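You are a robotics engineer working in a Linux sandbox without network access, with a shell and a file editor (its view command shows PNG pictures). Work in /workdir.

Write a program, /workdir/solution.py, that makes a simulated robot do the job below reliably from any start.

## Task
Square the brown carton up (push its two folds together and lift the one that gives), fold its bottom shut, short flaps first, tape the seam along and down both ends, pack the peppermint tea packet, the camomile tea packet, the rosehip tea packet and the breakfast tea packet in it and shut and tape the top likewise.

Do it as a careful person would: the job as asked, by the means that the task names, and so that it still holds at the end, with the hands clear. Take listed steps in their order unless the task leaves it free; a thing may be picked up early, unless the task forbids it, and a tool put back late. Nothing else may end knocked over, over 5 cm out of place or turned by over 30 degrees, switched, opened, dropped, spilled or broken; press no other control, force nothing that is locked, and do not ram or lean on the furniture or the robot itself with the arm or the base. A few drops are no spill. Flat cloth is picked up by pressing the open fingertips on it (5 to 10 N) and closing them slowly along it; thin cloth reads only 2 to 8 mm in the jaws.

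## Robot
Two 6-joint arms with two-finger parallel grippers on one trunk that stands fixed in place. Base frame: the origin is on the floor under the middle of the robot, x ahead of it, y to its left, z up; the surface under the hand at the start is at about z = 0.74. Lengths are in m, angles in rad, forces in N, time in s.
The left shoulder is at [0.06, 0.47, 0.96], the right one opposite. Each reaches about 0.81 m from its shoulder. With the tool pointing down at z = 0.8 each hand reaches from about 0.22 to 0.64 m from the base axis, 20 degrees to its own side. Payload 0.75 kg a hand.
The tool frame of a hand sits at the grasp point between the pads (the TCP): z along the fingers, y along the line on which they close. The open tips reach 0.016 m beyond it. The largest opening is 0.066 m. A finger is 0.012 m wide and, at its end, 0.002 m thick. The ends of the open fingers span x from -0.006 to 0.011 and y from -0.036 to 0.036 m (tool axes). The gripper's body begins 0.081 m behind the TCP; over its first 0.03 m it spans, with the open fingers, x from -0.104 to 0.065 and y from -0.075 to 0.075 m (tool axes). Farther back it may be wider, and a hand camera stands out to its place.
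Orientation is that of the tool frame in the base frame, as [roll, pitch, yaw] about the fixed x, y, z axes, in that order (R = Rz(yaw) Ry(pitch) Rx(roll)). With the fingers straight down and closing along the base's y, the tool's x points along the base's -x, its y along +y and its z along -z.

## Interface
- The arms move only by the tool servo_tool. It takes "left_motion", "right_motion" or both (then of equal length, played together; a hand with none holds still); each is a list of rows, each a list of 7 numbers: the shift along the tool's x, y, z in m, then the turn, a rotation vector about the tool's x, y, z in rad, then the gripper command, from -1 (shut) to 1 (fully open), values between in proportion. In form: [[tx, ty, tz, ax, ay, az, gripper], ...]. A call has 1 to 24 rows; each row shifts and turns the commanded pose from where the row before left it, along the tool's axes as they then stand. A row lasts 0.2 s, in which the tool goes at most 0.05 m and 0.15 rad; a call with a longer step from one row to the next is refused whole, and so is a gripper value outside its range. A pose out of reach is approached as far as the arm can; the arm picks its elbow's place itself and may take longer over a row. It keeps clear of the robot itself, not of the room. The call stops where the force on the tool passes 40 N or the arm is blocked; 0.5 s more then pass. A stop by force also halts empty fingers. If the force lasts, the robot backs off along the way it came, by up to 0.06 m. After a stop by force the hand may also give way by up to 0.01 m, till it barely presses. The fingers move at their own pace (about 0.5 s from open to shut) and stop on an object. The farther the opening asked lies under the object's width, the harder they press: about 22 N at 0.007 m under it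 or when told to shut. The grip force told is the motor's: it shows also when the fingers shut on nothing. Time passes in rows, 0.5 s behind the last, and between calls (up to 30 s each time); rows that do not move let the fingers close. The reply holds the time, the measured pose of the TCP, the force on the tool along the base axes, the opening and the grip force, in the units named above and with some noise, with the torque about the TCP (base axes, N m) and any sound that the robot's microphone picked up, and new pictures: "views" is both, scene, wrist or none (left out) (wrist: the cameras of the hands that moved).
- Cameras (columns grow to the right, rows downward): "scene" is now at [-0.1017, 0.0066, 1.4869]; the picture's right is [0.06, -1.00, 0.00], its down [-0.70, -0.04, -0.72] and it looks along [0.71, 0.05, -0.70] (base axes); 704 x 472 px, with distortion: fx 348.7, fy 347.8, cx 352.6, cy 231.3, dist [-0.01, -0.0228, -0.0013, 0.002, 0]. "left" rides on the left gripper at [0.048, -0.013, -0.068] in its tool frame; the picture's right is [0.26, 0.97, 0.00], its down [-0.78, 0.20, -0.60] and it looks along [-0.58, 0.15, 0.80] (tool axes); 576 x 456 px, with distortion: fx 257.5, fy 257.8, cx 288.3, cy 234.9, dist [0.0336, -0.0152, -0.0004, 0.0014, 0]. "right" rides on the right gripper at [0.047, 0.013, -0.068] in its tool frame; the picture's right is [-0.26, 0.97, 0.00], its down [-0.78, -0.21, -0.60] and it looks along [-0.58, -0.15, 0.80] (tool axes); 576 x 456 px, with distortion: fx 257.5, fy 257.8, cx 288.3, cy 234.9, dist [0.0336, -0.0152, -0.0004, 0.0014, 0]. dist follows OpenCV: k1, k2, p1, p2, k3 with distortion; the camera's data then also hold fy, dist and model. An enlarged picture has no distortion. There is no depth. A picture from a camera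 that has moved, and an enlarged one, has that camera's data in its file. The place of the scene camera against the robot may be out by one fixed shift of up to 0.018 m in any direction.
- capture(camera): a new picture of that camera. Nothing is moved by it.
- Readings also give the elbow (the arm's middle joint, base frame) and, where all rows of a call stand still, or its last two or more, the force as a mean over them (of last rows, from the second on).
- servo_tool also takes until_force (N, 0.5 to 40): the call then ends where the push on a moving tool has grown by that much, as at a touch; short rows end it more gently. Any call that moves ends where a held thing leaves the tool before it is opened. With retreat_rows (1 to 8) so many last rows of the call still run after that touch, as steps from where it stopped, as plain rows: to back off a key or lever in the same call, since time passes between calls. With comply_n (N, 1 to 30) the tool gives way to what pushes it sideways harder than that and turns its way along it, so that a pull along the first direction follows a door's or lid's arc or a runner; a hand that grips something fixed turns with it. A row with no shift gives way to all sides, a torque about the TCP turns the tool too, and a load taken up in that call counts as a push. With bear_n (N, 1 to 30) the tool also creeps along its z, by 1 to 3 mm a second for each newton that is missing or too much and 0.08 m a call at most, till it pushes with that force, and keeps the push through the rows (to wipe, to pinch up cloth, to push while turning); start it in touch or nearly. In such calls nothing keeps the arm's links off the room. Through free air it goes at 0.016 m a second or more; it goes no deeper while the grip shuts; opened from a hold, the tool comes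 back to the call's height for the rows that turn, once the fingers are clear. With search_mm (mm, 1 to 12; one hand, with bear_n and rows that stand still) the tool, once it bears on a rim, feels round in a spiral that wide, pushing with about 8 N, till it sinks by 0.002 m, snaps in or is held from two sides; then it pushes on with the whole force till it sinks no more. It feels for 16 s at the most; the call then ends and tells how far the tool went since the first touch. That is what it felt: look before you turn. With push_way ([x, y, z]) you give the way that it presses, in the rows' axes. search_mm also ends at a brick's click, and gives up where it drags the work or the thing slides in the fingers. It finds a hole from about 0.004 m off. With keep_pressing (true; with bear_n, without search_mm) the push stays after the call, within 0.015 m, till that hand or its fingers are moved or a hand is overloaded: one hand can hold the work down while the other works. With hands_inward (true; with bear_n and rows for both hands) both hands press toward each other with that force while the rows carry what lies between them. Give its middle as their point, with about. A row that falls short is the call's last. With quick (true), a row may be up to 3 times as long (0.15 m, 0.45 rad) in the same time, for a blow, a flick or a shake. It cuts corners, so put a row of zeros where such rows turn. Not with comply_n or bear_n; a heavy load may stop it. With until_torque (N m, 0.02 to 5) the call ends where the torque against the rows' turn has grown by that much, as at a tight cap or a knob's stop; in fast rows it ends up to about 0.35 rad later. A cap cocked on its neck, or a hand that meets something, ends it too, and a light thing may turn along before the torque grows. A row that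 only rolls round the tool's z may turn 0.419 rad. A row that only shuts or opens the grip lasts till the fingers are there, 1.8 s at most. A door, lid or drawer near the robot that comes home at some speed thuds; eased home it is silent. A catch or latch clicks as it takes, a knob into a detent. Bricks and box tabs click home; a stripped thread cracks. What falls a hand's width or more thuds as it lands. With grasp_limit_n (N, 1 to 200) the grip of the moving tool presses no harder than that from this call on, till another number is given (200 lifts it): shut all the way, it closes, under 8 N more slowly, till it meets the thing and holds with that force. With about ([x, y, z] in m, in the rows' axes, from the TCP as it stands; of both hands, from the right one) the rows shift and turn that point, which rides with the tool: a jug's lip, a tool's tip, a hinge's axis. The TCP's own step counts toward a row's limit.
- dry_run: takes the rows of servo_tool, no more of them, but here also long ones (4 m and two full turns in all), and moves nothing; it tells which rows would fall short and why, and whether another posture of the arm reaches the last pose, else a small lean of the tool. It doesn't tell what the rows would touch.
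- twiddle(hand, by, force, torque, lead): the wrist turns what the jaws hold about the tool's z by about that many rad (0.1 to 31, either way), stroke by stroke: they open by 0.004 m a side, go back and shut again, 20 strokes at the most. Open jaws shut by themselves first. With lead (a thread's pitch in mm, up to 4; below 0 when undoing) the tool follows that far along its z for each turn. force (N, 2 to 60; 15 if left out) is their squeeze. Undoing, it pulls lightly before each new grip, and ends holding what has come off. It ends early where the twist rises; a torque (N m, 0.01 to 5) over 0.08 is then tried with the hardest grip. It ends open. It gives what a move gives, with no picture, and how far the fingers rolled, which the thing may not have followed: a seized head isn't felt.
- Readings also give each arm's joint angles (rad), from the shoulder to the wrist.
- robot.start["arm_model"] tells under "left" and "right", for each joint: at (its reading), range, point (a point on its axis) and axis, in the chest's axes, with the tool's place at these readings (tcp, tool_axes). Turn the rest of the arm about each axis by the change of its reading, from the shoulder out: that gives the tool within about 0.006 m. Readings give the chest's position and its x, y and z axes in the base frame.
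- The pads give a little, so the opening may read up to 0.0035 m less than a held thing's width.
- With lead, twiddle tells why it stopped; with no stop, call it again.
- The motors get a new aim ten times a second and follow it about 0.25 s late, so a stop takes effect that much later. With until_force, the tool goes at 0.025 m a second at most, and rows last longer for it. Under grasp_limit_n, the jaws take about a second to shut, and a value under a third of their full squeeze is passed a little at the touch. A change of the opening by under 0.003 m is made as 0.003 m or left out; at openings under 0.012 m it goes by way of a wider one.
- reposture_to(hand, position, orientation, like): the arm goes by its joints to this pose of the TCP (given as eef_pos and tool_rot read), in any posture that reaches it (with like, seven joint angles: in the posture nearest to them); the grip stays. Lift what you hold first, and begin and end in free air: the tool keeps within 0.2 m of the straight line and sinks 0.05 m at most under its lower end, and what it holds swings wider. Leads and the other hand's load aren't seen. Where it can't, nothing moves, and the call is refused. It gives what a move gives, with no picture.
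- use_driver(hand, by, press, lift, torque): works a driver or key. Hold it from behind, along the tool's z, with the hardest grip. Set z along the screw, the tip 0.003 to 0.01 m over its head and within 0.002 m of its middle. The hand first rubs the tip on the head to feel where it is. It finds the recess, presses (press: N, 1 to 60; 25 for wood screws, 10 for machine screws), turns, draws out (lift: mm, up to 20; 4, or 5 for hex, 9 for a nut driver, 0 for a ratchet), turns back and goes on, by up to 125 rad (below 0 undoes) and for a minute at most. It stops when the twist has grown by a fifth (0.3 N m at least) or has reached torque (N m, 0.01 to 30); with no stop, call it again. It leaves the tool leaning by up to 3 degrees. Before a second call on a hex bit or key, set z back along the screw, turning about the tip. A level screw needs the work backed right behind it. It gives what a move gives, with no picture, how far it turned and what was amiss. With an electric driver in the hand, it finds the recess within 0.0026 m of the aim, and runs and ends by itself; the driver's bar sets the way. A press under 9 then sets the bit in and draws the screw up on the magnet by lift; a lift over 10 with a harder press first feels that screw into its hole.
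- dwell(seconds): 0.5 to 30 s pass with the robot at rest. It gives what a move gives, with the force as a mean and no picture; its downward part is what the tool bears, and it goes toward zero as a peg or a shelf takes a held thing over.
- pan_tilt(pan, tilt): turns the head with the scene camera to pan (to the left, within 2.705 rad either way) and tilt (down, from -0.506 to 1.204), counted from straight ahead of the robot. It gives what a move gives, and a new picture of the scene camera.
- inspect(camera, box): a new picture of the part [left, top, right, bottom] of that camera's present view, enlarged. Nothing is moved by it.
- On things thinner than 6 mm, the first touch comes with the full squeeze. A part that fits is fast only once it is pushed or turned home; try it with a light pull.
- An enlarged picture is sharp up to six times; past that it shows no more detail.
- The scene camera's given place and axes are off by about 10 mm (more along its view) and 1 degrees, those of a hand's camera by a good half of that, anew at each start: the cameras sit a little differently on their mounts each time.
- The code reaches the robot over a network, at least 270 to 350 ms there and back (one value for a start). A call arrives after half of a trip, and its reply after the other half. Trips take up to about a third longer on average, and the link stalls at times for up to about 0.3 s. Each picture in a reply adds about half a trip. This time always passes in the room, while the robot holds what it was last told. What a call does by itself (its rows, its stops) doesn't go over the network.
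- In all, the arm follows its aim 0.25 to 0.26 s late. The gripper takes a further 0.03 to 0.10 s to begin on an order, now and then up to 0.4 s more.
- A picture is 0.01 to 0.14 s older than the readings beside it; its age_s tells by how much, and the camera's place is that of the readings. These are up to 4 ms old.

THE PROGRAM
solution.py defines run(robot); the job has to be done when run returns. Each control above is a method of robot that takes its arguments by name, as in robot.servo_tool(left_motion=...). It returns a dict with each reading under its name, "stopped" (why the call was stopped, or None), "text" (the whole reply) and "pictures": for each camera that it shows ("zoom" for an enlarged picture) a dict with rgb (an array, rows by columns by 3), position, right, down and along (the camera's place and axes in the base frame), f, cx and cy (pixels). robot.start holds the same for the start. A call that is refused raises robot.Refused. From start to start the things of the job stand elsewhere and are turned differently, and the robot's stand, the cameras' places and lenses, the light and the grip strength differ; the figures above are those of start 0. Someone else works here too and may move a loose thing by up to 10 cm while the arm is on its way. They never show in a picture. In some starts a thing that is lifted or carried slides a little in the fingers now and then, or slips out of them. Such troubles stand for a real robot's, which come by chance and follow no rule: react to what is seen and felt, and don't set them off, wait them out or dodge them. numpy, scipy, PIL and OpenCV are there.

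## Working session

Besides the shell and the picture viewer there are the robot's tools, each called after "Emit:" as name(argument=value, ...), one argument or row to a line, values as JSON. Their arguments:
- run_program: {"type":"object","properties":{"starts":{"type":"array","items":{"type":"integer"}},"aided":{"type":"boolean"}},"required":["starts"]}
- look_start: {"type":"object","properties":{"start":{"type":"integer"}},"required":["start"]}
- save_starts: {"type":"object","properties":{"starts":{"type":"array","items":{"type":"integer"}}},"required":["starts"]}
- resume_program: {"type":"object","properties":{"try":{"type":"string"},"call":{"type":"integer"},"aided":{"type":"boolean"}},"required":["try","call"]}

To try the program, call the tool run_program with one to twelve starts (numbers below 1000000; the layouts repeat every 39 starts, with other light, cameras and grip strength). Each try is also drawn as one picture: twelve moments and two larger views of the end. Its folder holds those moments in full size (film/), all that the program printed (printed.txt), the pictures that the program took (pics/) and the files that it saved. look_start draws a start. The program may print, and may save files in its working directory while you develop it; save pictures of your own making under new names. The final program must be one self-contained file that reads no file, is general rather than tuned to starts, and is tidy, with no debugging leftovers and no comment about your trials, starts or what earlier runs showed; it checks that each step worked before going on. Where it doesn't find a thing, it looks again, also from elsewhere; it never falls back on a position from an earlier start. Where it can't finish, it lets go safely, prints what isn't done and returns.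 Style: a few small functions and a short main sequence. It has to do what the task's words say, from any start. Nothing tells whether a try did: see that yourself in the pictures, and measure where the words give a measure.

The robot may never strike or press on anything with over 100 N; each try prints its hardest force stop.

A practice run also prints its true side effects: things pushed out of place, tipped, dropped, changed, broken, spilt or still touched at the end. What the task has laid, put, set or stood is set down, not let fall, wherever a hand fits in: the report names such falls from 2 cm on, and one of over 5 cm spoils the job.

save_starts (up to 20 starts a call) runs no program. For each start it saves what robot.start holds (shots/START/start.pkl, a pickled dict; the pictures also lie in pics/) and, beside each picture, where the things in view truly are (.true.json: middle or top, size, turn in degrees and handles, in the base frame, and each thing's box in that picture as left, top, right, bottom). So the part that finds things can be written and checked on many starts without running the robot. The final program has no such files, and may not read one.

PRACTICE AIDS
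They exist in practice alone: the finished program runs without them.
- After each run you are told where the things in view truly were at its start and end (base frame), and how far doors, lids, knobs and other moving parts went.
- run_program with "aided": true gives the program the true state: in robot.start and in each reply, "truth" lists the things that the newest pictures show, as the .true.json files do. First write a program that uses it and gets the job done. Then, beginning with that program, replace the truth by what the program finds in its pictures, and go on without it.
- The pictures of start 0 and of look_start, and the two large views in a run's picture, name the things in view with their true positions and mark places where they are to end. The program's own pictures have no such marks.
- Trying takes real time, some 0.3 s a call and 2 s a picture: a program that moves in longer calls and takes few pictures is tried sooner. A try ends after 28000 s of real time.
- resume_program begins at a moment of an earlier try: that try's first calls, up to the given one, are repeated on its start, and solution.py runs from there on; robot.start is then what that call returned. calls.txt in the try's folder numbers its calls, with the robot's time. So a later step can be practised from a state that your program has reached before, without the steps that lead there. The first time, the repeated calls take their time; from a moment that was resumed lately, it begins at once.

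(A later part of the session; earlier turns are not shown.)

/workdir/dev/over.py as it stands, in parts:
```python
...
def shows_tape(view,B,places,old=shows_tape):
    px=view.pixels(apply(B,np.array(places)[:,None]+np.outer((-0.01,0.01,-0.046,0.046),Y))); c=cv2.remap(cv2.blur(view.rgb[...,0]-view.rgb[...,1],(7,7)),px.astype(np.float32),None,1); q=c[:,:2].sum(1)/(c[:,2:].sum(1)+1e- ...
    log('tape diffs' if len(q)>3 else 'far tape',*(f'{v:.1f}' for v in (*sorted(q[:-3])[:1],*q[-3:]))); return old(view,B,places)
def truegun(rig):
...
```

Emit:
run_program(
  starts=[26,12,22,17,29,37,3,10,1,2,4,8],
  aided=true,
)

```text
start 26: the program ran to its end; ended at 752 s after 327 calls; force stops 0; side effects: none; picture: runs/070_start26/film.png
truly, at the start (base frame, m): peppermint tea packet middle [0.485, 0.069, 0.759], turned 3.0 degrees; brown carton inside top [0.443, -0.082, 0.818], turned -108.0 degrees; camomile tea packet middle [0.406, 0.237, 0.759], turned 84.0 degrees; rosehip tea packet middle [0.691, 0.243, 0.759], turned -32.0 degrees; breakfast tea packet middle [0.583, 0.193, 0.759], turned -86.0 degrees; brown carton left bottom flap middle [0.415, -0.036, 0.748], turned to 0.0 degrees (shut 90.0, open 0.0); brown carton front bottom flap middle [0.4, -0.068, 0.742], turned to 0.0 degrees (shut 90.0, open 0.0); brown carton back bottom flap middle [0.355, -0.211, 0.751], turned to 0.0 degrees (shut 90.0, open 0.0); brown carton left wall middle [0.493, -0.061, 0.748], turned to 2.0 degrees (shut 90.0, open 0.0); brown carton back wall middle [0.437, -0.237, 0.751], turned to 178.0 degrees (shut 90.0, open 0.0); brown carton left top flap middle [0.572, -0.086, 0.748], turned to 0.0 degrees (shut 90.0, open 0.0); brown carton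 front top flap middle [0.565, -0.121, 0.742], turned to 0.0 degrees (shut 90.0, open 0.0); brown carton back top flap middle [0.519, -0.263, 0.751], turned to 0.0 degrees (shut 90.0, open 0.0)
truly, at the end (base frame, m): brown carton middle [0.531, 0.032, 0.864], turned 108.0 degrees; peppermint tea packet middle [0.562, 0.363, 0.759], turned -90.0 degrees; camomile tea packet middle [0.486, 0.368, 0.759], turned 89.0 degrees; rosehip tea packet middle [0.409, 0.351, 0.759], turned -91.0 degrees; breakfast tea packet middle [0.583, 0.193, 0.759], turned -86.0 degrees; red tape gun middle [0.547, -0.522, 0.769], turned 6.0 degrees
truly, parts that move: brown carton left bottom flap turns from 90 (shut) to 0 (open) degrees: 0 at the start, 0 to 98.7 on the way, 88.4 at the end; brown carton front bottom flap turns from 90 (shut) to 0 (open) degrees: 0 at the start, -1.8 to 90.5 on the way, 52.5 at the end; brown carton back bottom flap turns from 90 (shut) to 0 (open) degrees: 0 at the start, -1.5 to 90.3 on the way, 52.5 at the end; brown carton left wall turns from 90 (shut) to 0 (open) degrees: 2 at the start, 2 to 135 on the way, 88.2 at the end; brown carton back wall turns from 90 (shut) to 0 (open) degrees: 178 at the start, 45 to 178 on the way, 91.8 at the end; brown carton left top flap turns from 90 (shut) to 0 (open) degrees: 0 at the start, 0 to 0 on the way, 0 at the end; brown carton front top flap turns from 90 (shut) to 0 (open) degrees: 0 at the start, -0.5 to 5.9 on the way, 1.9 at the end; brown carton back top flap turns from 90 (shut) to 0 (open) degrees: 0 at the start, -1.8 to 2.1 on the way, -0 at the end
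lay ready: a move was stopped: stopped in row 8 (left hand): the held thing left the tool; the commanded pose is now the measured one
seal: the work is out of an arm's reach
seal: the work is out of an arm's reach
seal: the work is out of an arm's reach
seal: the work is out of an arm's reach
Not done: shut and tape the bottom; pack the tea; shut and tape the top; put the tape gun back (the work is out of an arm's reach).

start 12: the program ran to its end; ended at 678 s after 302 calls; force stops 0; side effects: none; picture: runs/070_start12/film.png
truly, at the start (base frame, m): brown carton middle [0.466, -0.072, 0.742], turned -101.0 degrees; peppermint tea packet middle [0.457, 0.197, 0.759], turned 175.0 degrees; brown carton inside top [0.424, -0.064, 0.818], turned -101.0 degrees; camomile tea packet middle [0.383, 0.313, 0.759], turned -64.0 degrees; rosehip tea packet middle [0.56, 0.288, 0.759], turned 74.0 degrees; breakfast tea packet middle [0.573, 0.109, 0.759], turned 35.0 degrees; brown carton left bottom flap middle [0.392, -0.021, 0.748], turned to 0.0 degrees (shut 90.0, open 0.0); brown carton front bottom flap middle [0.381, -0.055, 0.742], turned to 0.0 degrees (shut 90.0, open 0.0); brown carton left wall middle [0.473, -0.038, 0.748], turned to 2.0 degrees (shut 90.0, open 0.0); brown carton back bottom flap middle [0.351, -0.202, 0.751], turned to 0.0 degrees (shut 90.0, open 0.0); brown carton back wall middle [0.436, -0.219, 0.751], turned to 178.0 degrees (shut 90.0, open 0.0); brown carton left top flap middle [0.553, -0.054, 0.748], turned to 0.0 degrees (shut 90.0, open 0.0); brown carton front top flap middle [0.55, -0.089, 0.742], turned to 0.0 degrees (shut 90.0, open 0.0); brown carton back top flap middle [0.521, -0.236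, 0.751], turned to 0.0 degrees (shut 90.0, open 0.0)
truly, at the end (base frame, m): peppermint tea packet middle [0.444, 0.411, 0.759], turned 90.0 degrees; brown carton inside top [0.438, -0.123, 0.906], turned 144.0 degrees; camomile tea packet middle [0.383, 0.313, 0.759], turned -64.0 degrees; rosehip tea packet middle [0.56, 0.288, 0.759], turned 74.0 degrees; breakfast tea packet middle [0.475, 0.293, 0.759], turned -89.0 degrees; brown carton back wall middle [0.388, -0.182, 0.864], turned to 92.5 degrees (shut 90.0, open 0.0); brown carton back bottom flap middle [0.41, -0.151, 0.912], turned to 90.3 degrees (shut 90.0, open 0.0); red tape gun middle [0.586, -0.443, 0.769], turned 45.0 degrees
truly, parts that move: brown carton left bottom flap turns from 90 (shut) to 0 (open) degrees: 0 at the start, 0 to 99.7 on the way, 90 at the end; brown carton front bottom flap turns from 90 (shut) to 0 (open) degrees: 0 at the start, -1.8 to 90.3 on the way, 89.8 at the end; brown carton left wall turns from 90 (shut) to 0 (open) degrees: 2 at the start, 2 to 135 on the way, 87.5 at the end; brown carton back bottom flap turns from 90 (shut) to 0 (open) degrees: 0 at the start, -1.5 to 90.3 on the way, 90.3 at the end; brown carton back wall turns from 90 (shut) to 0 (open) degrees: 178 at the start, 45 to 178 on the way, 92.5 at the end; brown carton left top flap turns from 90 (shut) to 0 (open) degrees: 0 at the start, 0 to 0 on the way, 0 at the end; brown carton front top flap turns from 90 (shut) to 0 (open) degrees: 0 at the start, -1.5 to 1.5 on the way, 0.4 at the end; brown carton back top flap turns from 90 (shut) to 0 (open) degrees: 0 at the start, 0 to 2.9 on the way, 1 at the end
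seal: the seam or its near end lacks tape
seal: the work is out of an arm's reach
seal: the work is out of an arm's reach
seal: the work is out of an arm's reach
Not done: shut and tape the bottom; pack the tea; shut and tape the top; put the tape gun back (the work is out of an arm's reach).

start 22: the program ran to its end; ended at 1156 s after 509 calls; force stops 0; side effects: none; picture: runs/070_start22/film.png
truly, at the start (base frame, m): peppermint tea packet middle [0.249, 0.084, 0.759], turned 2.0 degrees; brown carton inside top [0.219, -0.098, 0.818], turned -90.0 degrees; camomile tea packet middle [0.251, 0.255, 0.759], turned 141.0 degrees; rosehip tea packet middle [0.437, 0.133, 0.759], turned 136.0 degrees; breakfast tea packet middle [0.418, 0.271, 0.759], turned 152.0 degrees; brown carton left top flap middle [0.343, -0.062, 0.748], turned to 0.0 degrees (shut 90.0, open 0.0); brown carton front top flap middle [0.347, -0.098, 0.742], turned to 0.0 degrees (shut 90.0, open 0.0); brown carton left wall middle [0.261, -0.063, 0.748], turned to 2.0 degrees (shut 90.0, open 0.0); brown carton back top flap middle [0.348, -0.247, 0.751], turned to 0.0 degrees (shut 90.0, open 0.0); brown carton back wall middle [0.261, -0.248, 0.751], turned to 178.0 degrees (shut 90.0, open 0.0); brown carton back bottom flap middle [0.175, -0.248, 0.751], turned to 0.0 degrees (shut 90.0, open 0.0); leaflet middle [0.655, -0.117, 0.873], turned -88.0 degrees
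truly, at the end (base frame, m): brown carton middle [0.416, -0.045, 0.79], turned -29.0 degrees; peppermint tea packet middle [0.443, -0.174, 0.766], turned 59.0 degrees; camomile tea packet middle [0.302, -0.087, 0.766], turned 67.0 degrees; rosehip tea packet middle [0.349, -0.112, 0.765], turned -117.0 degrees; breakfast tea packet middle [0.394, -0.142, 0.765], turned 61.0 degrees; red tape gun middle [0.335, -0.577, 0.769], turned 15.0 degrees
truly, parts that move: brown carton left top flap turns from 90 (shut) to 0 (open) degrees: 0 at the start, 0 to 91.9 on the way, 89.7 at the end; brown carton front top flap turns from 90 (shut) to 0 (open) degrees: 0 at the start, -1.4 to 90.4 on the way, 90 at the end; brown carton left wall turns from 90 (shut) to 0 (open) degrees: 2 at the start, 2 to 135 on the way, 87.4 at the end; brown carton back top flap turns from 90 (shut) to 0 (open) degrees: 0 at the start, -0.4 to 90.3 on the way, 89.9 at the end; brown carton back wall turns from 90 (shut) to 0 (open) degrees: 178 at the start, 45 to 178 on the way, 92.6 at the end; brown carton back bottom flap turns from 90 (shut) to 0 (open) degrees: 0 at the start, -1.5 to 90.3 on the way, 90 at the end; brown carton left bottom flap turns from 90 (shut) to 0 (open) degrees: 0 at the start, 0 to 100.2 on the way, 89.7 at the end; brown carton front bottom flap turns from 90 (shut) to 0 (open) degrees: 0 at the start, -1.5 to 90.6 on the way, 90 at the end
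seal: the seam or its near end lacks tape
The carton is packed and taped.

start 17: the program ran to its end; ended at 1720 s after 764 calls; force stops 0; side effects: none; picture: runs/070_start17/film.png
truly, at the start (base frame, m): brown carton middle [0.43, -0.204, 0.742], turned -82.0 degrees; peppermint tea packet middle [0.262, -0.028, 0.759], turned -108.0 degrees; brown carton inside top [0.388, -0.21, 0.818], turned -82.0 degrees; camomile tea packet middle [0.321, 0.104, 0.759], turned 34.0 degrees; rosehip tea packet middle [0.36, 0.216, 0.759], turned -65.0 degrees; breakfast tea packet middle [0.461, 0.057, 0.759], turned -98.0 degrees; brown carton left bottom flap middle [0.343, -0.181, 0.748], turned to 0.0 degrees (shut 90.0, open 0.0); brown carton front bottom flap middle [0.345, -0.216, 0.742], turned to 0.0 degrees (shut 90.0, open 0.0); brown carton left wall middle [0.425, -0.169, 0.748], turned to 2.0 degrees (shut 90.0, open 0.0); brown carton left top flap middle [0.507, -0.157, 0.748], turned to 0.0 degrees (shut 90.0, open 0.0); brown carton front top flap middle [0.515, -0.191, 0.742], turned to 0.0 degrees (shut 90.0, open 0.0); brown carton back bottom flap middle [0.366, -0.364, 0.751], turned to 0.0 degrees (shut 90.0, open 0.0); brown carton back wall middle [0.452, -0.352, 0.751], turned to 178.0 degrees (shut 90.0, open 0.0); brown carton back top flap middle [0.537, -0.339, 0.751], turned to 0.0 degrees (shut 90.0, open 0.0); leaflet middle [0.687, -0.124, 0.873], turned -75.0 degrees
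truly, at the end (base frame, m): brown carton middle [0.413, -0.042, 0.79], turned -29.0 degrees; peppermint tea packet middle [0.442, -0.167, 0.766], turned 59.0 degrees; camomile tea packet middle [0.296, -0.088, 0.766], turned -115.0 degrees; rosehip tea packet middle [0.344, -0.109, 0.765], turned 63.0 degrees; breakfast tea packet middle [0.387, -0.138, 0.765], turned -117.0 degrees; red tape gun middle [0.469, -0.524, 0.769], turned 51.0 degrees
truly, parts that move: brown carton left bottom flap turns from 90 (shut) to 0 (open) degrees: 0 at the start, 0 to 100.2 on the way, 89.7 at the end; brown carton front bottom flap turns from 90 (shut) to 0 (open) degrees: 0 at the start, -1.5 to 90.6 on the way, 90 at the end; brown carton left wall turns from 90 (shut) to 0 (open) degrees: 2 at the start, 2 to 135 on the way, 87.7 at the end; brown carton left top flap turns from 90 (shut) to 0 (open) degrees: 0 at the start, 0 to 91.3 on the way, 89.7 at the end; brown carton front top flap turns from 90 (shut) to 0 (open) degrees: 0 at the start, -1.8 to 90.3 on the way, 89.2 at the end; brown carton back bottom flap turns from 90 (shut) to 0 (open) degrees: 0 at the start, -1.5 to 90.3 on the way, 90 at the end; brown carton back wall turns from 90 (shut) to 0 (open) degrees: 178 at the start, 45 to 178 on the way, 92.3 at the end; brown carton back top flap turns from 90 (shut) to 0 (open) degrees: 0 at the start, 0 to 90.3 on the way, 89.9 at the end
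seal: the seam or its near end lacks tape
seal: a move was stopped: stopped in row 12 (right hand): the held thing left the tool; the commanded pose is now the measured one
seal: the tape does not run off the roll
seal: the seam or its near end lacks tape
seal: the seam or its near end lacks tape
seal: the seam or its near end lacks tape
Not done: shut and tape the top; put the tape gun back (the seam or its near end lacks tape).

start 29: the program ran to its end; ended at 1446 s after 623 calls; force stops 0; side effects: none; picture: runs/070_start29/film.png
truly, at the start (base frame, m): brown carton middle [0.483, -0.099, 0.742], turned -87.0 degrees; peppermint tea packet middle [0.265, -0.005, 0.759], turned -49.0 degrees; brown carton inside top [0.441, -0.101, 0.818], turned -87.0 degrees; camomile tea packet middle [0.333, 0.31, 0.759], turned -130.0 degrees; rosehip tea packet middle [0.34, 0.099, 0.759], turned 0.0 degrees; breakfast tea packet middle [0.455, 0.26, 0.759], turned 11.0 degrees; brown carton left bottom flap middle [0.399, -0.067, 0.748], turned to 0.0 degrees (shut 90.0, open 0.0); brown carton front bottom flap middle [0.397, -0.103, 0.742], turned to 0.0 degrees (shut 90.0, open 0.0); brown carton left wall middle [0.481, -0.063, 0.748], turned to 2.0 degrees (shut 90.0, open 0.0); brown carton back bottom flap middle [0.404, -0.252, 0.751], turned to 0.0 degrees (shut 90.0, open 0.0); brown carton left top flap middle [0.564, -0.059, 0.748], turned to 0.0 degrees (shut 90.0, open 0.0); brown carton back wall middle [0.49, -0.248, 0.751], turned to 178.0 degrees (shut 90.0, open 0.0); brown carton front top flap middle [0.569, -0.094, 0.742], turned to 0.0 degrees (shut 90.0, open 0.0)
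truly, at the end (base frame, m): brown carton middle [0.421, -0.054, 0.79], turned -34.0 degrees; peppermint tea packet middle [0.439, -0.186, 0.766], turned 56.0 degrees; camomile tea packet middle [0.352, -0.117, 0.765], turned -122.0 degrees; rosehip tea packet middle [0.395, -0.144, 0.765], turned 58.0 degrees; breakfast tea packet middle [0.383, -0.142, 0.803], turned 59.0 degrees; red tape gun middle [0.558, -0.478, 0.769], turned 18.0 degrees
truly, parts that move: brown carton left bottom flap turns from 90 (shut) to 0 (open) degrees: 0 at the start, 0 to 100.7 on the way, 89.7 at the end; brown carton front bottom flap turns from 90 (shut) to 0 (open) degrees: 0 at the start, -1.5 to 90.6 on the way, 90 at the end; brown carton left wall turns from 90 (shut) to 0 (open) degrees: 2 at the start, 2 to 135 on the way, 87.5 at the end; brown carton back bottom flap turns from 90 (shut) to 0 (open) degrees: 0 at the start, -1.5 to 90.3 on the way, 90 at the end; brown carton left top flap turns from 90 (shut) to 0 (open) degrees: 0 at the start, 0 to 92.5 on the way, 89.8 at the end; brown carton back wall turns from 90 (shut) to 0 (open) degrees: 178 at the start, 45 to 178 on the way, 92.5 at the end; brown carton front top flap turns from 90 (shut) to 0 (open) degrees: 0 at the start, -1.7 to 90.4 on the way, 90.2 at the end; brown carton right bottom flap turns from 90 (shut) to 0 (open) degrees: -0 at the start, -0 to 96.7 on the way, 89.7 at the end
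seal: the seam or its near end lacks tape
seal: the seam or its near end lacks tape
take gun: a move was stopped: stopped in row 5 (right hand): the held thing left the tool; the commanded pose is now the measured one
seal: the tape does not run off the roll
pack: the left hand is not where it was sent
pack: the left hand is not where it was sent
The carton is packed and taped.

start 37: the program ran to its end; ended at 1512 s after 670 calls; force stops 0; side effects: none; picture: runs/070_start37/film.png
truly, at the start (base frame, m): brown carton middle [0.353, -0.254, 0.742], turned -100.0 degrees; peppermint tea packet middle [0.319, -0.052, 0.759], turned -173.0 degrees; brown carton inside top [0.311, -0.246, 0.818], turned -100.0 degrees; camomile tea packet middle [0.326, 0.242, 0.759], turned 126.0 degrees; rosehip tea packet middle [0.509, -0.074, 0.759], turned -60.0 degrees; breakfast tea packet middle [0.489, 0.046, 0.759], turned 42.0 degrees; brown carton left bottom flap middle [0.278, -0.205, 0.748], turned to 0.0 degrees (shut 90.0, open 0.0); brown carton left wall middle [0.359, -0.219, 0.748], turned to 2.0 degrees (shut 90.0, open 0.0); brown carton front bottom flap middle [0.268, -0.239, 0.742], turned to 0.0 degrees (shut 90.0, open 0.0); brown carton left top flap middle [0.44, -0.234, 0.748], turned to 0.0 degrees (shut 90.0, open 0.0); brown carton front top flap middle [0.438, -0.269, 0.742], turned to 0.0 degrees (shut 90.0, open 0.0); brown carton back bottom flap middle [0.241, -0.386, 0.751], turned to 0.0 degrees (shut 90.0, open 0.0); brown carton back wall middle [0.326, -0.401, 0.751], turned to 178.0 degrees (shut 90.0, open 0.0); brown carton back top flap middle [0.411, -0.417, 0.751], turned to 0.0 degrees (shut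 90.0, open 0.0)
truly, at the end (base frame, m): brown carton middle [0.418, -0.043, 0.79], turned -27.0 degrees; peppermint tea packet middle [0.452, -0.168, 0.766], turned -121.0 degrees; camomile tea packet middle [0.305, -0.093, 0.766], turned 67.0 degrees; rosehip tea packet middle [0.351, -0.116, 0.766], turned 66.0 degrees; breakfast tea packet middle [0.395, -0.143, 0.765], turned 66.0 degrees; red tape gun middle [0.547, -0.543, 0.769], turned 17.0 degrees
truly, parts that move: brown carton left bottom flap turns from 90 (shut) to 0 (open) degrees: 0 at the start, 0 to 100.4 on the way, 89.7 at the end; brown carton left wall turns from 90 (shut) to 0 (open) degrees: 2 at the start, 2 to 135 on the way, 87.6 at the end; brown carton front bottom flap turns from 90 (shut) to 0 (open) degrees: 0 at the start, -1.5 to 90.3 on the way, 90 at the end; brown carton left top flap turns from 90 (shut) to 0 (open) degrees: 0 at the start, 0 to 93.9 on the way, 89.7 at the end; brown carton front top flap turns from 90 (shut) to 0 (open) degrees: 0 at the start, -0.7 to 90.4 on the way, 89.5 at the end; brown carton back bottom flap turns from 90 (shut) to 0 (open) degrees: 0 at the start, -1.5 to 90.3 on the way, 90 at the end; brown carton back wall turns from 90 (shut) to 0 (open) degrees: 178 at the start, 45 to 178 on the way, 92.4 at the end; brown carton back top flap turns from 90 (shut) to 0 (open) degrees: 0 at the start, -0.1 to 90.3 on the way, 89.9 at the end
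lay ready: the breakfast tea has been moved
turn over: a move was stopped: out of reach
seal: the seam or its near end lacks tape
seal: the seam or its near end lacks tape
seal: the seam or its near end lacks tape
The carton is packed and taped.

start 3: the program ran to its end; ended at 830 s after 360 calls; force stops 0; side effects: none; picture: runs/070_start3/film.png
truly, at the start (base frame, m): peppermint tea packet middle [0.435, 0.124, 0.759], turned 3.0 degrees; brown carton inside top [0.433, -0.07, 0.818], turned -90.0 degrees; camomile tea packet middle [0.302, 0.191, 0.759], turned -92.0 degrees; rosehip tea packet middle [0.354, 0.315, 0.759], turned -22.0 degrees; breakfast tea packet middle [0.511, 0.242, 0.759], turned -30.0 degrees; brown carton left bottom flap middle [0.393, -0.035, 0.748], turned to 0.0 degrees (shut 90.0, open 0.0); brown carton front bottom flap middle [0.389, -0.07, 0.742], turned to 0.0 degrees (shut 90.0, open 0.0); brown carton left wall middle [0.475, -0.035, 0.748], turned to 2.0 degrees (shut 90.0, open 0.0); brown carton back bottom flap middle [0.389, -0.22, 0.751], turned to 0.0 degrees (shut 90.0, open 0.0); brown carton back wall middle [0.475, -0.22, 0.751], turned to 178.0 degrees (shut 90.0, open 0.0); brown carton left top flap middle [0.557, -0.035, 0.748], turned to 0.0 degrees (shut 90.0, open 0.0); brown carton front top flap middle [0.561, -0.07, 0.742], turned to 0.0 degrees (shut 90.0, open 0.0); brown carton back top flap middle [0.561, -0.22, 0.751], turned to 0.0 degrees (shut 90.0, open 0.0)
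truly, at the end (base frame, m): brown carton middle [0.425, -0.042, 0.864], turned 148.0 degrees; peppermint tea packet middle [0.424, 0.395, 0.759], turned -90.0 degrees; brown carton inside top [0.385, -0.107, 0.906], turned 148.0 degrees; camomile tea packet middle [0.302, 0.191, 0.759], turned -92.0 degrees; rosehip tea packet middle [0.354, 0.315, 0.759], turned -22.0 degrees; breakfast tea packet middle [0.511, 0.242, 0.759], turned -30.0 degrees; red tape gun middle [0.544, -0.454, 0.769], turned 14.0 degrees; brown carton back wall middle [0.339, -0.169, 0.864], turned to 92.6 degrees (shut 90.0, open 0.0); brown carton back bottom flap middle [0.359, -0.136, 0.912], turned to 89.9 degrees (shut 90.0, open 0.0)
truly, parts that move: brown carton left bottom flap turns from 90 (shut) to 0 (open) degrees: 0 at the start, 0 to 102.8 on the way, 89.7 at the end; brown carton front bottom flap turns from 90 (shut) to 0 (open) degrees: 0 at the start, -1.5 to 90.6 on the way, 89.4 at the end; brown carton left wall turns from 90 (shut) to 0 (open) degrees: 2 at the start, 2 to 135 on the way, 87.4 at the end; brown carton back bottom flap turns from 90 (shut) to 0 (open) degrees: 0 at the start, -1.5 to 90.3 on the way, 89.9 at the end; brown carton back wall turns from 90 (shut) to 0 (open) degrees: 178 at the start, 45 to 178 on the way, 92.6 at the end; brown carton left top flap turns from 90 (shut) to 0 (open) degrees: 0 at the start, 0 to 0 on the way, 0 at the end; brown carton front top flap turns from 90 (shut) to 0 (open) degrees: 0 at the start, -2.1 to 1.8 on the way, -0.3 at the end; brown carton back top flap turns from 90 (shut) to 0 (open) degrees: 0 at the start, 0 to 3.1 on the way, 1.3 at the end
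seal: the seam or its near end lacks tape
seal: the tape does not run off the roll
seal: the tape does not run off the roll
seal: the tape does not run off the roll
Not done: shut and tape the bottom; pack the tea; shut and tape the top; put the tape gun back (the tape does not run off the roll).

start 10: the program ran to its end; ended at 1053 s after 427 calls; force stops 0; side effects: none; picture: runs/070_start10/film.png
truly, at the start (base frame, m): brown carton middle [0.448, -0.126, 0.742], turned -85.0 degrees; peppermint tea packet middle [0.431, 0.05, 0.759], turned 41.0 degrees; brown carton inside top [0.406, -0.13, 0.818], turned -85.0 degrees; camomile tea packet middle [0.434, 0.307, 0.759], turned -60.0 degrees; rosehip tea packet middle [0.615, 0.297, 0.759], turned 176.0 degrees; breakfast tea packet middle [0.552, 0.143, 0.759], turned -94.0 degrees; brown carton left bottom flap middle [0.362, -0.099, 0.748], turned to 0.0 degrees (shut 90.0, open 0.0); brown carton front bottom flap middle [0.362, -0.134, 0.742], turned to 0.0 degrees (shut 90.0, open 0.0); brown carton left wall middle [0.444, -0.091, 0.748], turned to 2.0 degrees (shut 90.0, open 0.0); brown carton back bottom flap middle [0.375, -0.283, 0.751], turned to 0.0 degrees (shut 90.0, open 0.0); brown carton left top flap middle [0.527, -0.084, 0.748], turned to 0.0 degrees (shut 90.0, open 0.0); brown carton front top flap middle [0.534, -0.119, 0.742], turned to 0.0 degrees (shut 90.0, open 0.0); brown carton back wall middle [0.461, -0.276, 0.751], turned to 178.0 degrees (shut 90.0, open 0.0); brown carton back top flap middle [0.547, -0.268, 0.751], turned to 0.0 degrees (shut 90.0, open 0.0)
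truly, at the end (base frame, m): brown carton middle [0.426, -0.056, 0.79], turned -33.0 degrees; peppermint tea packet middle [0.446, -0.186, 0.766], turned -125.0 degrees; camomile tea packet middle [0.315, -0.097, 0.766], turned -118.0 degrees; rosehip tea packet middle [0.36, -0.122, 0.765], turned -119.0 degrees; breakfast tea packet middle [0.416, -0.154, 0.771], turned 55.0 degrees
truly, parts that move: brown carton left bottom flap turns from 90 (shut) to 0 (open) degrees: 0 at the start, 0 to 97.2 on the way, 89.7 at the end; brown carton front bottom flap turns from 90 (shut) to 0 (open) degrees: 0 at the start, -1.5 to 90.5 on the way, 90 at the end; brown carton left wall turns from 90 (shut) to 0 (open) degrees: 2 at the start, 2 to 135 on the way, 87.5 at the end; brown carton back bottom flap turns from 90 (shut) to 0 (open) degrees: 0 at the start, -1.5 to 90.3 on the way, 90 at the end; brown carton left top flap turns from 90 (shut) to 0 (open) degrees: 0 at the start, 0 to 93.9 on the way, 89.8 at the end; brown carton front top flap turns from 90 (shut) to 0 (open) degrees: 0 at the start, -1.4 to 90.4 on the way, 90.2 at the end; brown carton back wall turns from 90 (shut) to 0 (open) degrees: 178 at the start, 45 to 178 on the way, 92.5 at the end; brown carton back top flap turns from 90 (shut) to 0 (open) degrees: 0 at the start, 0 to 90.3 on the way, 90.1 at the end
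pack: the left hand is not where it was sent
The carton is packed and taped.

start 1: the program ran to its end; ended at 1056 s after 487 calls; force stops 1, the hardest at 51 N; side effects: none; picture: runs/070_start1/film.png
truly, at the start (base frame, m): brown carton middle [0.355, -0.191, 0.742], turned -96.0 degrees; peppermint tea packet middle [0.276, 0.046, 0.759], turned -38.0 degrees; brown carton inside top [0.314, -0.186, 0.818], turned -96.0 degrees; camomile tea packet middle [0.235, 0.172, 0.759], turned 11.0 degrees; rosehip tea packet middle [0.467, -0.025, 0.759], turned -78.0 degrees; breakfast tea packet middle [0.501, 0.144, 0.759], turned 26.0 degrees; brown carton left wall middle [0.359, -0.156, 0.748], turned to 2.0 degrees (shut 90.0, open 0.0); brown carton left top flap middle [0.441, -0.165, 0.748], turned to 0.0 degrees (shut 90.0, open 0.0); brown carton front top flap middle [0.441, -0.2, 0.742], turned to 0.0 degrees (shut 90.0, open 0.0); brown carton left bottom flap middle [0.277, -0.147, 0.748], turned to 0.0 degrees (shut 90.0, open 0.0); brown carton front bottom flap middle [0.27, -0.182, 0.742], turned to 0.0 degrees (shut 90.0, open 0.0); brown carton back wall middle [0.339, -0.34, 0.751], turned to 178.0 degrees (shut 90.0, open 0.0); brown carton back top flap middle [0.425, -0.349, 0.751], turned to 0.0 degrees (shut 90.0, open 0.0); brown carton back bottom flap middle [0.253, -0.331, 0.751], turned to 0.0 degrees (shut 90.0, open 0.0); leaflet middle [0.7, -0.168, 0.873], turned -89.0 degrees
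truly, at the end (base frame, m): brown carton middle [0.323, 0.274, 0.79], turned -10.0 degrees; peppermint tea packet middle [0.391, 0.165, 0.766], turned 79.0 degrees; brown carton inside top [0.309, 0.199, 0.748], turned -10.0 degrees; camomile tea packet middle [0.284, 0.188, 0.765], turned -98.0 degrees; rosehip tea packet middle [0.332, 0.17, 0.788], turned -8.0 degrees; breakfast tea packet middle [0.237, 0.235, 0.771], turned -93.0 degrees; brown carton front top flap middle [0.323, 0.275, 0.876], turned to -1.4 degrees (shut 90.0, open 0.0); red tape gun middle [0.441, -0.568, 0.769], turned 1.0 degrees; brown carton left top flap middle [0.201, 0.218, 0.872], turned to -1.4 degrees (shut 90.0, open 0.0); brown carton right top flap middle [0.422, 0.178, 0.872], turned to 0.1 degrees (shut 90.0, open 0.0)
truly, parts that move: brown carton left wall turns from 90 (shut) to 0 (open) degrees: 2 at the start, 2 to 135 on the way, 87.5 at the end; brown carton left top flap turns from 90 (shut) to 0 (open) degrees: 0 at the start, -1.7 to 1.8 on the way, -1.4 at the end; brown carton front top flap turns from 90 (shut) to 0 (open) degrees: 0 at the start, -1.5 to 1.3 on the way, -1.4 at the end; brown carton left bottom flap turns from 90 (shut) to 0 (open) degrees: 0 at the start, 0 to 102 on the way, 89.7 at the end; brown carton front bottom flap turns from 90 (shut) to 0 (open) degrees: 0 at the start, -1.5 to 90.4 on the way, 90 at the end; brown carton back wall turns from 90 (shut) to 0 (open) degrees: 178 at the start, 45 to 178 on the way, 92.5 at the end; brown carton back top flap turns from 90 (shut) to 0 (open) degrees: 0 at the start, -0.6 to 1.6 on the way, -0.1 at the end; brown carton back bottom flap turns from 90 (shut) to 0 (open) degrees: 0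 at the start, -1.5 to 90.3 on the way, 90 at the end
pack: the peppermint tea has been moved
pack: the left hand is not where it was sent
pack: the left hand is not where it was sent
pack: the left hand is not where it was sent
pack: the left hand is not where it was sent
pack: the left hand is not where it was sent
Not done: pack the tea; shut and tape the top; put the tape gun back (the left hand is not where it was sent).

start 2: the program ran to its end; ended at 1224 s after 524 calls; force stops 0; side effects: none; picture: runs/070_start2/film.png
truly, at the start (base frame, m): brown carton middle [0.421, -0.198, 0.742], turned -80.0 degrees; peppermint tea packet middle [0.254, -0.031, 0.759], turned 102.0 degrees; brown carton inside top [0.379, -0.206, 0.818], turned -80.0 degrees; camomile tea packet middle [0.28, 0.093, 0.759], turned 19.0 degrees; rosehip tea packet middle [0.53, 0.082, 0.759], turned -9.0 degrees; breakfast tea packet middle [0.401, 0.08, 0.759], turned -21.0 degrees; brown carton left wall middle [0.414, -0.163, 0.748], turned to 2.0 degrees (shut 90.0, open 0.0); brown carton left bottom flap middle [0.333, -0.178, 0.748], turned to 0.0 degrees (shut 90.0, open 0.0); brown carton front bottom flap middle [0.336, -0.213, 0.742], turned to 0.0 degrees (shut 90.0, open 0.0); brown carton back wall middle [0.448, -0.345, 0.751], turned to 178.0 degrees (shut 90.0, open 0.0); brown carton left top flap middle [0.495, -0.149, 0.748], turned to 0.0 degrees (shut 90.0, open 0.0); brown carton back bottom flap middle [0.363, -0.361, 0.751], turned to 0.0 degrees (shut 90.0, open 0.0); brown carton front top flap middle [0.506, -0.182, 0.742], turned to 0.0 degrees (shut 90.0, open 0.0); brown carton back top flap middle [0.533, -0.33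, 0.751], turned to 0.0 degrees (shut 90.0, open 0.0); leaflet middle [0.709, -0.203, 0.873], turned -93.0 degrees; red tape gun middle [0.533, -0.572, 0.769], turned 20.0 degrees
truly, at the end (base frame, m): brown carton middle [0.423, -0.037, 0.79], turned -26.0 degrees; peppermint tea packet middle [0.456, -0.161, 0.766], turned -119.0 degrees; camomile tea packet middle [0.309, -0.086, 0.766], turned -112.0 degrees; rosehip tea packet middle [0.356, -0.113, 0.765], turned 65.0 degrees; breakfast tea packet middle [0.404, -0.135, 0.765], turned 63.0 degrees; red tape gun middle [0.532, -0.57, 0.769], turned 19.0 degrees
truly, parts that move: brown carton left wall turns from 90 (shut) to 0 (open) degrees: 2 at the start, 2 to 135 on the way, 87.5 at the end; brown carton left bottom flap turns from 90 (shut) to 0 (open) degrees: 0 at the start, 0 to 101.4 on the way, 89.7 at the end; brown carton front bottom flap turns from 90 (shut) to 0 (open) degrees: 0 at the start, -1.5 to 90.6 on the way, 90 at the end; brown carton back wall turns from 90 (shut) to 0 (open) degrees: 178 at the start, 45 to 178 on the way, 92.5 at the end; brown carton left top flap turns from 90 (shut) to 0 (open) degrees: 0 at the start, 0 to 92.3 on the way, 89.7 at the end; brown carton back bottom flap turns from 90 (shut) to 0 (open) degrees: 0 at the start, -1.5 to 90.3 on the way, 90 at the end; brown carton front top flap turns from 90 (shut) to 0 (open) degrees: 0 at the start, -1.3 to 90.4 on the way, 89.4 at the end; brown carton back top flap turns from 90 (shut) to 0 (open) degrees: 0 at the start, 0 to 90.3 on the way, 89.9 at the end
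seal: a move was stopped: stopped in row 4 (right hand): the held thing left the tool; the commanded pose is now the measured one
The carton is packed and taped.

start 4: the program ran to its end; ended at 1501 s after 655 calls; force stops 0; side effects: none; picture: runs/070_start4/film.png
truly, at the start (base frame, m): brown carton middle [0.34, -0.189, 0.742], turned -60.0 degrees; peppermint tea packet middle [0.284, 0.026, 0.759], turned -46.0 degrees; brown carton inside top [0.304, -0.21, 0.818], turned -60.0 degrees; camomile tea packet middle [0.431, 0.101, 0.759], turned -12.0 degrees; rosehip tea packet middle [0.433, -0.011, 0.759], turned 177.0 degrees; breakfast tea packet middle [0.605, 0.136, 0.759], turned -122.0 degrees; brown carton left wall middle [0.323, -0.159, 0.748], turned to 2.0 degrees (shut 90.0, open 0.0); brown carton left top flap middle [0.394, -0.117, 0.748], turned to 0.0 degrees (shut 90.0, open 0.0); brown carton left bottom flap middle [0.251, -0.2, 0.748], turned to 0.0 degrees (shut 90.0, open 0.0); brown carton front top flap middle [0.415, -0.146, 0.742], turned to 0.0 degrees (shut 90.0, open 0.0); brown carton front bottom flap middle [0.265, -0.232, 0.742], turned to 0.0 degrees (shut 90.0, open 0.0); brown carton back wall middle [0.415, -0.319, 0.751], turned to 178.0 degrees (shut 90.0, open 0.0); brown carton back top flap middle [0.49, -0.276, 0.751], turned to 0.0 degrees (shut 90.0, open 0.0); brown carton back bottom flap middle [0.34, -0.362, 0.751], turned to 0.0 degrees (shut 90.0, open 0.0)
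truly, at the end (base frame, m): brown carton middle [0.404, -0.04, 0.79], turned -28.0 degrees; peppermint tea packet middle [0.436, -0.166, 0.766], turned 60.0 degrees; camomile tea packet middle [0.291, -0.085, 0.766], turned 68.0 degrees; rosehip tea packet middle [0.339, -0.11, 0.765], turned 65.0 degrees; breakfast tea packet middle [0.381, -0.142, 0.765], turned -115.0 degrees; red tape gun middle [0.459, -0.555, 0.769], turned -3.0 degrees
truly, parts that move: brown carton left wall turns from 90 (shut) to 0 (open) degrees: 2 at the start, 2 to 135 on the way, 87.4 at the end; brown carton left top flap turns from 90 (shut) to 0 (open) degrees: 0 at the start, 0 to 94 on the way, 89.7 at the end; brown carton left bottom flap turns from 90 (shut) to 0 (open) degrees: 0 at the start, 0 to 100.2 on the way, 89.7 at the end; brown carton front top flap turns from 90 (shut) to 0 (open) degrees: 0 at the start, -1.1 to 90.4 on the way, 89.6 at the end; brown carton front bottom flap turns from 90 (shut) to 0 (open) degrees: 0 at the start, -1.5 to 90.4 on the way, 90 at the end; brown carton back wall turns from 90 (shut) to 0 (open) degrees: 178 at the start, 45 to 178 on the way, 92.6 at the end; brown carton back top flap turns from 90 (shut) to 0 (open) degrees: 0 at the start, 0 to 90.3 on the way, 89.9 at the end; brown carton back bottom flap turns from 90 (shut) to 0 (open) degrees: 0 at the start, -1.5 to 90.3 on the way, 90 at the end
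seal: the seam or its near end lacks tape
seal: the seam or its near end lacks tape
seal: the seam or its near end lacks tape
seal: the seam or its near end lacks tape
Not done: shut and tape the top; put the tape gun back (the seam or its near end lacks tape).

start 8: the program ran to its end; ended at 1060 s after 452 calls; force stops 0; side effects: none; picture: runs/070_start8/film.png
truly, at the start (base frame, m): brown carton middle [0.433, -0.201, 0.742], turned -74.0 degrees; peppermint tea packet middle [0.32, -0.035, 0.759], turned 169.0 degrees; brown carton inside top [0.392, -0.213, 0.818], turned -74.0 degrees; camomile tea packet middle [0.435, 0.112, 0.759], turned 86.0 degrees; rosehip tea packet middle [0.543, 0.008, 0.759], turned -93.0 degrees; breakfast tea packet middle [0.344, 0.092, 0.759], turned 68.0 degrees; brown carton left bottom flap middle [0.344, -0.19, 0.748], turned to 0.0 degrees (shut 90.0, open 0.0); brown carton front bottom flap middle [0.35, -0.225, 0.742], turned to 0.0 degrees (shut 90.0, open 0.0); brown carton left wall middle [0.423, -0.167, 0.748], turned to 2.0 degrees (shut 90.0, open 0.0); brown carton left top flap middle [0.502, -0.144, 0.748], turned to 0.0 degrees (shut 90.0, open 0.0); brown carton back bottom flap middle [0.391, -0.369, 0.751], turned to 0.0 degrees (shut 90.0, open 0.0); brown carton front top flap middle [0.515, -0.177, 0.742], turned to 0.0 degrees (shut 90.0, open 0.0); brown carton back wall middle [0.474, -0.345, 0.751], turned to 178.0 degrees (shut 90.0, open 0.0); brown carton back top flap middle [0.557, -0.321, 0.751], turned to 0.0 degrees (shut 90.0, open 0.0); leaflet middle [0.721, -0.218, 0.873], turned -83.0 degrees
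truly, at the end (base frame, m): brown carton middle [0.425, -0.05, 0.79], turned -32.0 degrees; peppermint tea packet middle [0.448, -0.174, 0.766], turned -125.0 degrees; camomile tea packet middle [0.308, -0.085, 0.766], turned 62.0 degrees; rosehip tea packet middle [0.353, -0.112, 0.766], turned -120.0 degrees; breakfast tea packet middle [0.395, -0.145, 0.765], turned 59.0 degrees; red tape gun middle [0.484, -0.638, 0.769], turned 12.0 degrees
truly, parts that move: brown carton left bottom flap turns from 90 (shut) to 0 (open) degrees: 0 at the start, 0 to 98.2 on the way, 89.7 at the end; brown carton front bottom flap turns from 90 (shut) to 0 (open) degrees: 0 at the start, -1.5 to 90.5 on the way, 90 at the end; brown carton left wall turns from 90 (shut) to 0 (open) degrees: 2 at the start, 2 to 135 on the way, 87.6 at the end; brown carton left top flap turns from 90 (shut) to 0 (open) degrees: 0 at the start, 0 to 95.7 on the way, 89.9 at the end; brown carton back bottom flap turns from 90 (shut) to 0 (open) degrees: 0 at the start, -1.5 to 90.3 on the way, 90 at the end; brown carton front top flap turns from 90 (shut) to 0 (open) degrees: 0 at the start, -0.8 to 90.5 on the way, 90.2 at the end; brown carton back wall turns from 90 (shut) to 0 (open) degrees: 178 at the start, 45 to 178 on the way, 92.4 at the end; brown carton back top flap turns from 90 (shut) to 0 (open) degrees: 0 at the start, 0 to 90.3 on the way, 90.1 at the end
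The carton is packed and taped.
```

```bash
cd /workdir; for s in 26 12 22 17 29 37 3 10 1 2 4 8; do echo "## $s"; grep -E '^tape diffs|^far tape' runs/070_start$s/log.txt | tr '\n' ';' | sed 's/tape diffs/N/g; s/far tape/F/g'; echo; done
```

```text
## 26

## 12
N 0.6 1.8 1.8 1.8;
## 22
N 1.5 1.6 1.6 1.7;F 1.6 1.7 1.8;N 1.5 1.7 1.0 1.9;N 1.5 1.9 2.0 1.9;F 1.6 1.6 1.6;
## 17
N 1.5 1.6 1.0 1.0;N 1.5 1.8 1.7 1.7;F 1.8 1.8 1.8;N 1.5 1.0 1.0 1.8;N 1.5 1.0 1.0 1.8;N 1.5 1.8 1.0 1.7;
## 29
N 1.4 1.7 1.0 1.0;N 1.3 1.7 1.7 1.1;N 1.3 1.7 1.7 1.7;F 1.8 1.7 1.8;N 1.3 1.7 1.8 1.8;F 1.6 1.6 1.7;
## 37
N 1.4 1.8 1.7 1.7;F 1.8 1.8 1.7;N 1.3 1.8 1.0 1.8;N 1.4 1.8 1.0 1.9;N 1.4 1.7 1.0 1.9;N 1.4 1.8 1.9 2.0;F 1.7 1.7 1.7;
## 3
N 1.2 1.7 1.7 1.8;
## 10
N 1.6 1.8 1.8 1.9;F 1.7 1.7 1.7;N 1.6 1.9 1.9 2.0;F 1.7 1.7 1.7;
## 1
N 1.5 1.7 1.7 1.7;F 1.8 1.8 1.8;
## 2
N 1.4 1.7 1.7 1.7;F 1.8 1.8 1.8;N 1.5 1.8 1.8 1.8;F 1.7 1.7 1.7;
## 4
N 1.4 1.6 1.6 1.7;F 1.8 1.8 1.8;N 1.4 1.7 1.0 1.9;N 1.4 1.7 1.0 1.8;N 1.4 1.8 1.0 1.9;N 1.4 1.8 1.0 1.9;
## 8
N 1.5 1.6 1.6 1.7;F 1.7 1.7 1.7;N 1.5 1.9 1.9 1.9;F 1.6 1.6 1.6;
```

```bash
cd /workdir && for s in 4 17; do echo "## $s"; grep -E '^ROLL|^tape diffs|^far tape|held gun' runs/070_start$s/log.txt | head -24 | cut -c1-330; done
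```

```text
## 4
[205] held gun -5,-0,2 [0. 0. 0.] ('true c', '-0,-5,8', 'h', '-0,-6,8')
ROLL (137,1,67 t-7 w21.8) (141,1,-53 t-7 w21.8) (124,-1,-58 t-6 w21.8) (123,3,-56 t-4 w23.5) (123,2,-43 t-4 w23.5)R (123,-0,-6 t-4 w23.5)R (125,0,-3 t-4 w22.1) (131,1,27 t0 w21.8)
ROLL (106,1,29 t6 w21.8) (108,-1,17 t7 w21.8)R (26,-0,17 t10 w21.8)RR
ROLL (-108,-0,17 t25 w21.8)RRRR (-101,-3,30 t31 w21.8)
ROLL (-139,6,38 t60 w21.8) (-136,7,3 t61 w21.8) (-130,5,-5 t59 w22.1) (-129,-8,-14 t54 w24.4)R (-128,-8,-27 t54 w24.4) (-129,-9,-66 t53 w24.4)R (-138,-4,-56 t31 w24.4) (-170,-6,-32 t29 w24.1) (-170,1,36 t14 w23.5) (-20,-8,77 t-5 w23.3)
tape diffs 1.4 1.6 1.6 1.7
far tape 1.8 1.8 1.8
[421] held gun -4,0,5 [-0.  -0.8  0. ] ('true c', '-0,-4,7', 'h', '0,-7,6')
ROLL (138,0,67 t-7 w21.8) (140,3,-52 t-7 w21.8) (129,-2,-57 t-5 w21.8) (130,3,-59 t-2 w23.5)R (129,2,-44 t-3 w23.5)RR (131,6,-7 t-2 w23.5)R (129,1,-4 t-3 w22.3) (130,-0,27 t-0 w21.8)
ROLL (110,0,29 t6 w21.8) (111,-1,15 t7 w21.8)R (27,-0,15 t10 w21.8)RR
ROLL (-116,-4,8 t24 w21.8)RRRR (-103,-2,31 t31 w21.8)
ROLL (-140,7,38 t60 w21.8) (-133,9,4 t62 w21.8) (-121,8,0 t60 w21.8) (-122,-0,-7 t56 w23.5)R (-122,0,-21 t56 w23.5) (-124,-2,-61 t55 w23.5) (-130,4,-54 t33 w23.5) (-169,4,-32 t29 w23.5) (-169,5,36 t15 w23.1) (-18,-3,78 t-5 w23.1)
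tape diffs 1.4 1.7 1.0 1.9
[484] held gun -4,0,3 [-0.  -0.5  0. ] ('true c', '-1,-6,7', 'h', '-1,-7,7')
ROLL (140,2,69 t-7 w21.8) (140,2,-54 t-7 w21.8) (131,-1,-57 t-6 w21.8) (131,0,-58 t-3 w23.7)R (131,1,-43 t-3 w23.7)RR (130,2,-7 t-3 w23.7)R (130,-1,-4 t-3 w22.3) (131,-3,28 t-0 w21.8)
ROLL (109,-1,30 t6 w21.8) (109,-5,16 t6 w21.8)R (30,-3,16 t10 w21.8)RR
ROLL (-116,-6,9 t24 w21.8)RRRR (-99,-3,32 t31 w21.8)
ROLL (-138,5,39 t59 w21.8) (-132,7,7 t62 w21.8) (-122,5,-1 t60 w21.8) (-122,-4,-9 t56 w23.7)R (-123,-9,-24 t55 w23.7) (-123,-9,-61 t55 w23.7) (-130,-8,-54 t32 w23.7) (-167,-8,-33 t29 w23.5) (-165,-6,41 t15 w23.3) (-4,-10,72 t-1 w22.3)
tape diffs 1.4 1.7 1.0 1.8
[547] held gun -3,0,5 [ 0.  -1.2  0. ] ('true c', '-1,-6,7', 'h', '-1,-7,6')
ROLL (142,2,67 t-7 w21.8) (143,1,-54 t-7 w21.8) (132,-1,-58 t-5 w21.8) (130,2,-58 t-3 w23.5)R (131,2,-42 t-3 w23.5)RR (131,3,-6 t-3 w23.5)R (130,3,-4 t-3 w22.3) (132,-0,28 t0 w21.8)
ROLL (110,3,29 t6 w21.8) (114,-2,14 t7 w21.8)R (30,-2,16 t10 w21.8)RR
ROLL (-114,-6,12 t24 w21.8)RRRR (-100,-4,31 t31 w21.8)
ROLL (-139,11,40 t60 w21.8) (-133,9,5 t61 w21.8) (-121,7,1 t61 w21.8) (-122,-2,-10 t56 w23.7)R (-122,-4,-24 t55 w23.7) (-124,-8,-62 t55 w23.7)R (-132,-4,-55 t32 w23.7) (-166,-3,-32 t30 w23.5) (-168,-3,40 t15 w23.3) (-17,-4,78 t-5 w23.1)
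## 17
[201] held gun -5,0,9 [-0.  -6.8  0. ] ('true c', '-1,4,1', 'h', '-2,3,2')
ROLL (141,1,66 t-7 w21.7) (140,3,-51 t-7 w21.7) (128,3,-55 t-5 w21.7) (123,1,-54 t-5 w22.9) (124,2,-41 t-5 w23.2)R (124,2,-5 t-5 w23.2)R (126,7,-1 t-4 w22.0) (130,5,30 t-0 w21.7)
ROLL (107,6,33 t6 w21.7) (114,5,15 t8 w21.7)R (25,3,17 t10 w21.7)R
ROLL (-107,1,17 t25 w21.7)RRRR (-98,2,34 t32 w21.7)
ROLL (-138,9,42 t61 w21.7) (-134,9,10 t62 w21.7) (-128,10,4 t60 w21.7)R (-88,8,19 t64 w22.0)R (-85,9,19 t67 w22.0)R (-74,9,17 t76 w24.4) (-59,13,19 t56 w24.9)R (-106,2,18 t50 w24.9)R (-150,-6,45 t20 w22.0) (-4,-16,78 t-1 w22.0)
tape diffs 1.5 1.6 1.0 1.0
[263] held gun -3,0,8 [-0.  -4.4 -0. ] ('true c', '-2,4,1', 'h', '-2,4,1')
ROLL (144,5,68 t-7 w21.7) (144,6,-52 t-7 w21.7) (130,4,-56 t-5 w21.7) (124,3,-53 t-5 w22.6) (124,5,-41 t-5 w23.2)R (125,3,-5 t-5 w23.2)R (129,7,-5 t-4 w22.0) (132,7,29 t-0 w21.7)
ROLL (108,8,31 t6 w21.7) (117,5,14 t8 w21.7)R (25,2,17 t9 w21.7)R
ROLL (-107,-1,17 t25 w21.7)RRRR (-99,-1,34 t31 w21.7)
ROLL (-139,8,42 t60 w21.7) (-133,9,8 t62 w21.7) (-128,9,4 t60 w21.7) (-118,5,15 t62 w22.0)R (-86,6,19 t66 w22.0)R (-72,6,20 t76 w24.1) (-59,8,18 t55 w24.9)R (-104,-1,20 t50 w24.9)R (-147,-14,46 t20 w22.0) (-0,-22,77 t-1 w22.0)
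[320] held gun -4,0,6 [-0.  -1.1  0. ] ('true c', '-2,5,1', 'h', '-2,3,1')
ROLL (141,0,67 t-7 w21.7) (142,4,-55 t-7 w21.7) (127,0,-57 t-6 w21.7) (124,1,-56 t-6 w22.6) (123,1,-41 t-5 w22.9)R (123,3,-4 t-5 w22.9)R (128,3,-3 t-4 w21.7) (133,1,28 t1 w21.7)
ROLL (109,4,31 t6 w21.7) (116,1,15 t8 w21.7)R (27,1,18 t10 w21.7)R
ROLL (-106,1,17 t25 w21.7)RRRR (-98,2,33 t32 w21.7)
ROLL (-138,11,40 t60 w21.7) (-133,13,8 t62 w21.7) (-128,12,5 t60 w21.7)R (-125,11,9 t60 w22.3)R (-123,11,10 t61 w22.3) (-128,-3,-32 t62 w21.5)R (-132,-9,-46 t34 w22.9) (-158,7,-21 t33 w22.6) (-154,9,46 t19 w22.3) (-2,-4,79 t-1 w22.0)
tape diffs 1.5 1.8 1.7 1.7
far tape 1.8 1.8 1.8
[533] held gun -7,0,9 [ 0.  -7.2  0. ] ('true c', '-1,4,1', 'h', '-2,2,2')
ROLL (143,1,64 t-7 w21.7) (143,1,-53 t-7 w21.7) (129,0,-58 t-6 w21.7) (130,1,-57 t-4 w23.2)R (130,6,-43 t-4 w23.2)R (129,3,-6 t-4 w23.2)R (131,8,-3 t-4 w21.7) (132,9,28 t-0 w21.7)
ROLL (110,8,29 t6 w21.7) (113,6,16 t7 w21.7)R (29,5,16 t10 w21.7)RR
ROLL (-115,4,11 t24 w21.7)RRRR (-101,6,31 t31 w21.7)
ROLL (-137,15,42 t60 w21.7) (-134,17,7 t61 w21.7) (-123,17,2 t60 w21.7) (-97,16,18 t64 w22.0) (-86,18,16 t66 w22.0) (-74,26,18 t76 w24.1) (-62,37,17 t53 w24.4) (-149,21,-12 t35 w22.0) (-145,20,44 t20 w22.0) (4,10,74 t1 w21.7)
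[599] held gun -2,0,6 [-0.  -1.1  0. ] ('true c', '-2,4,1', 'h', '-2,3,1')
```

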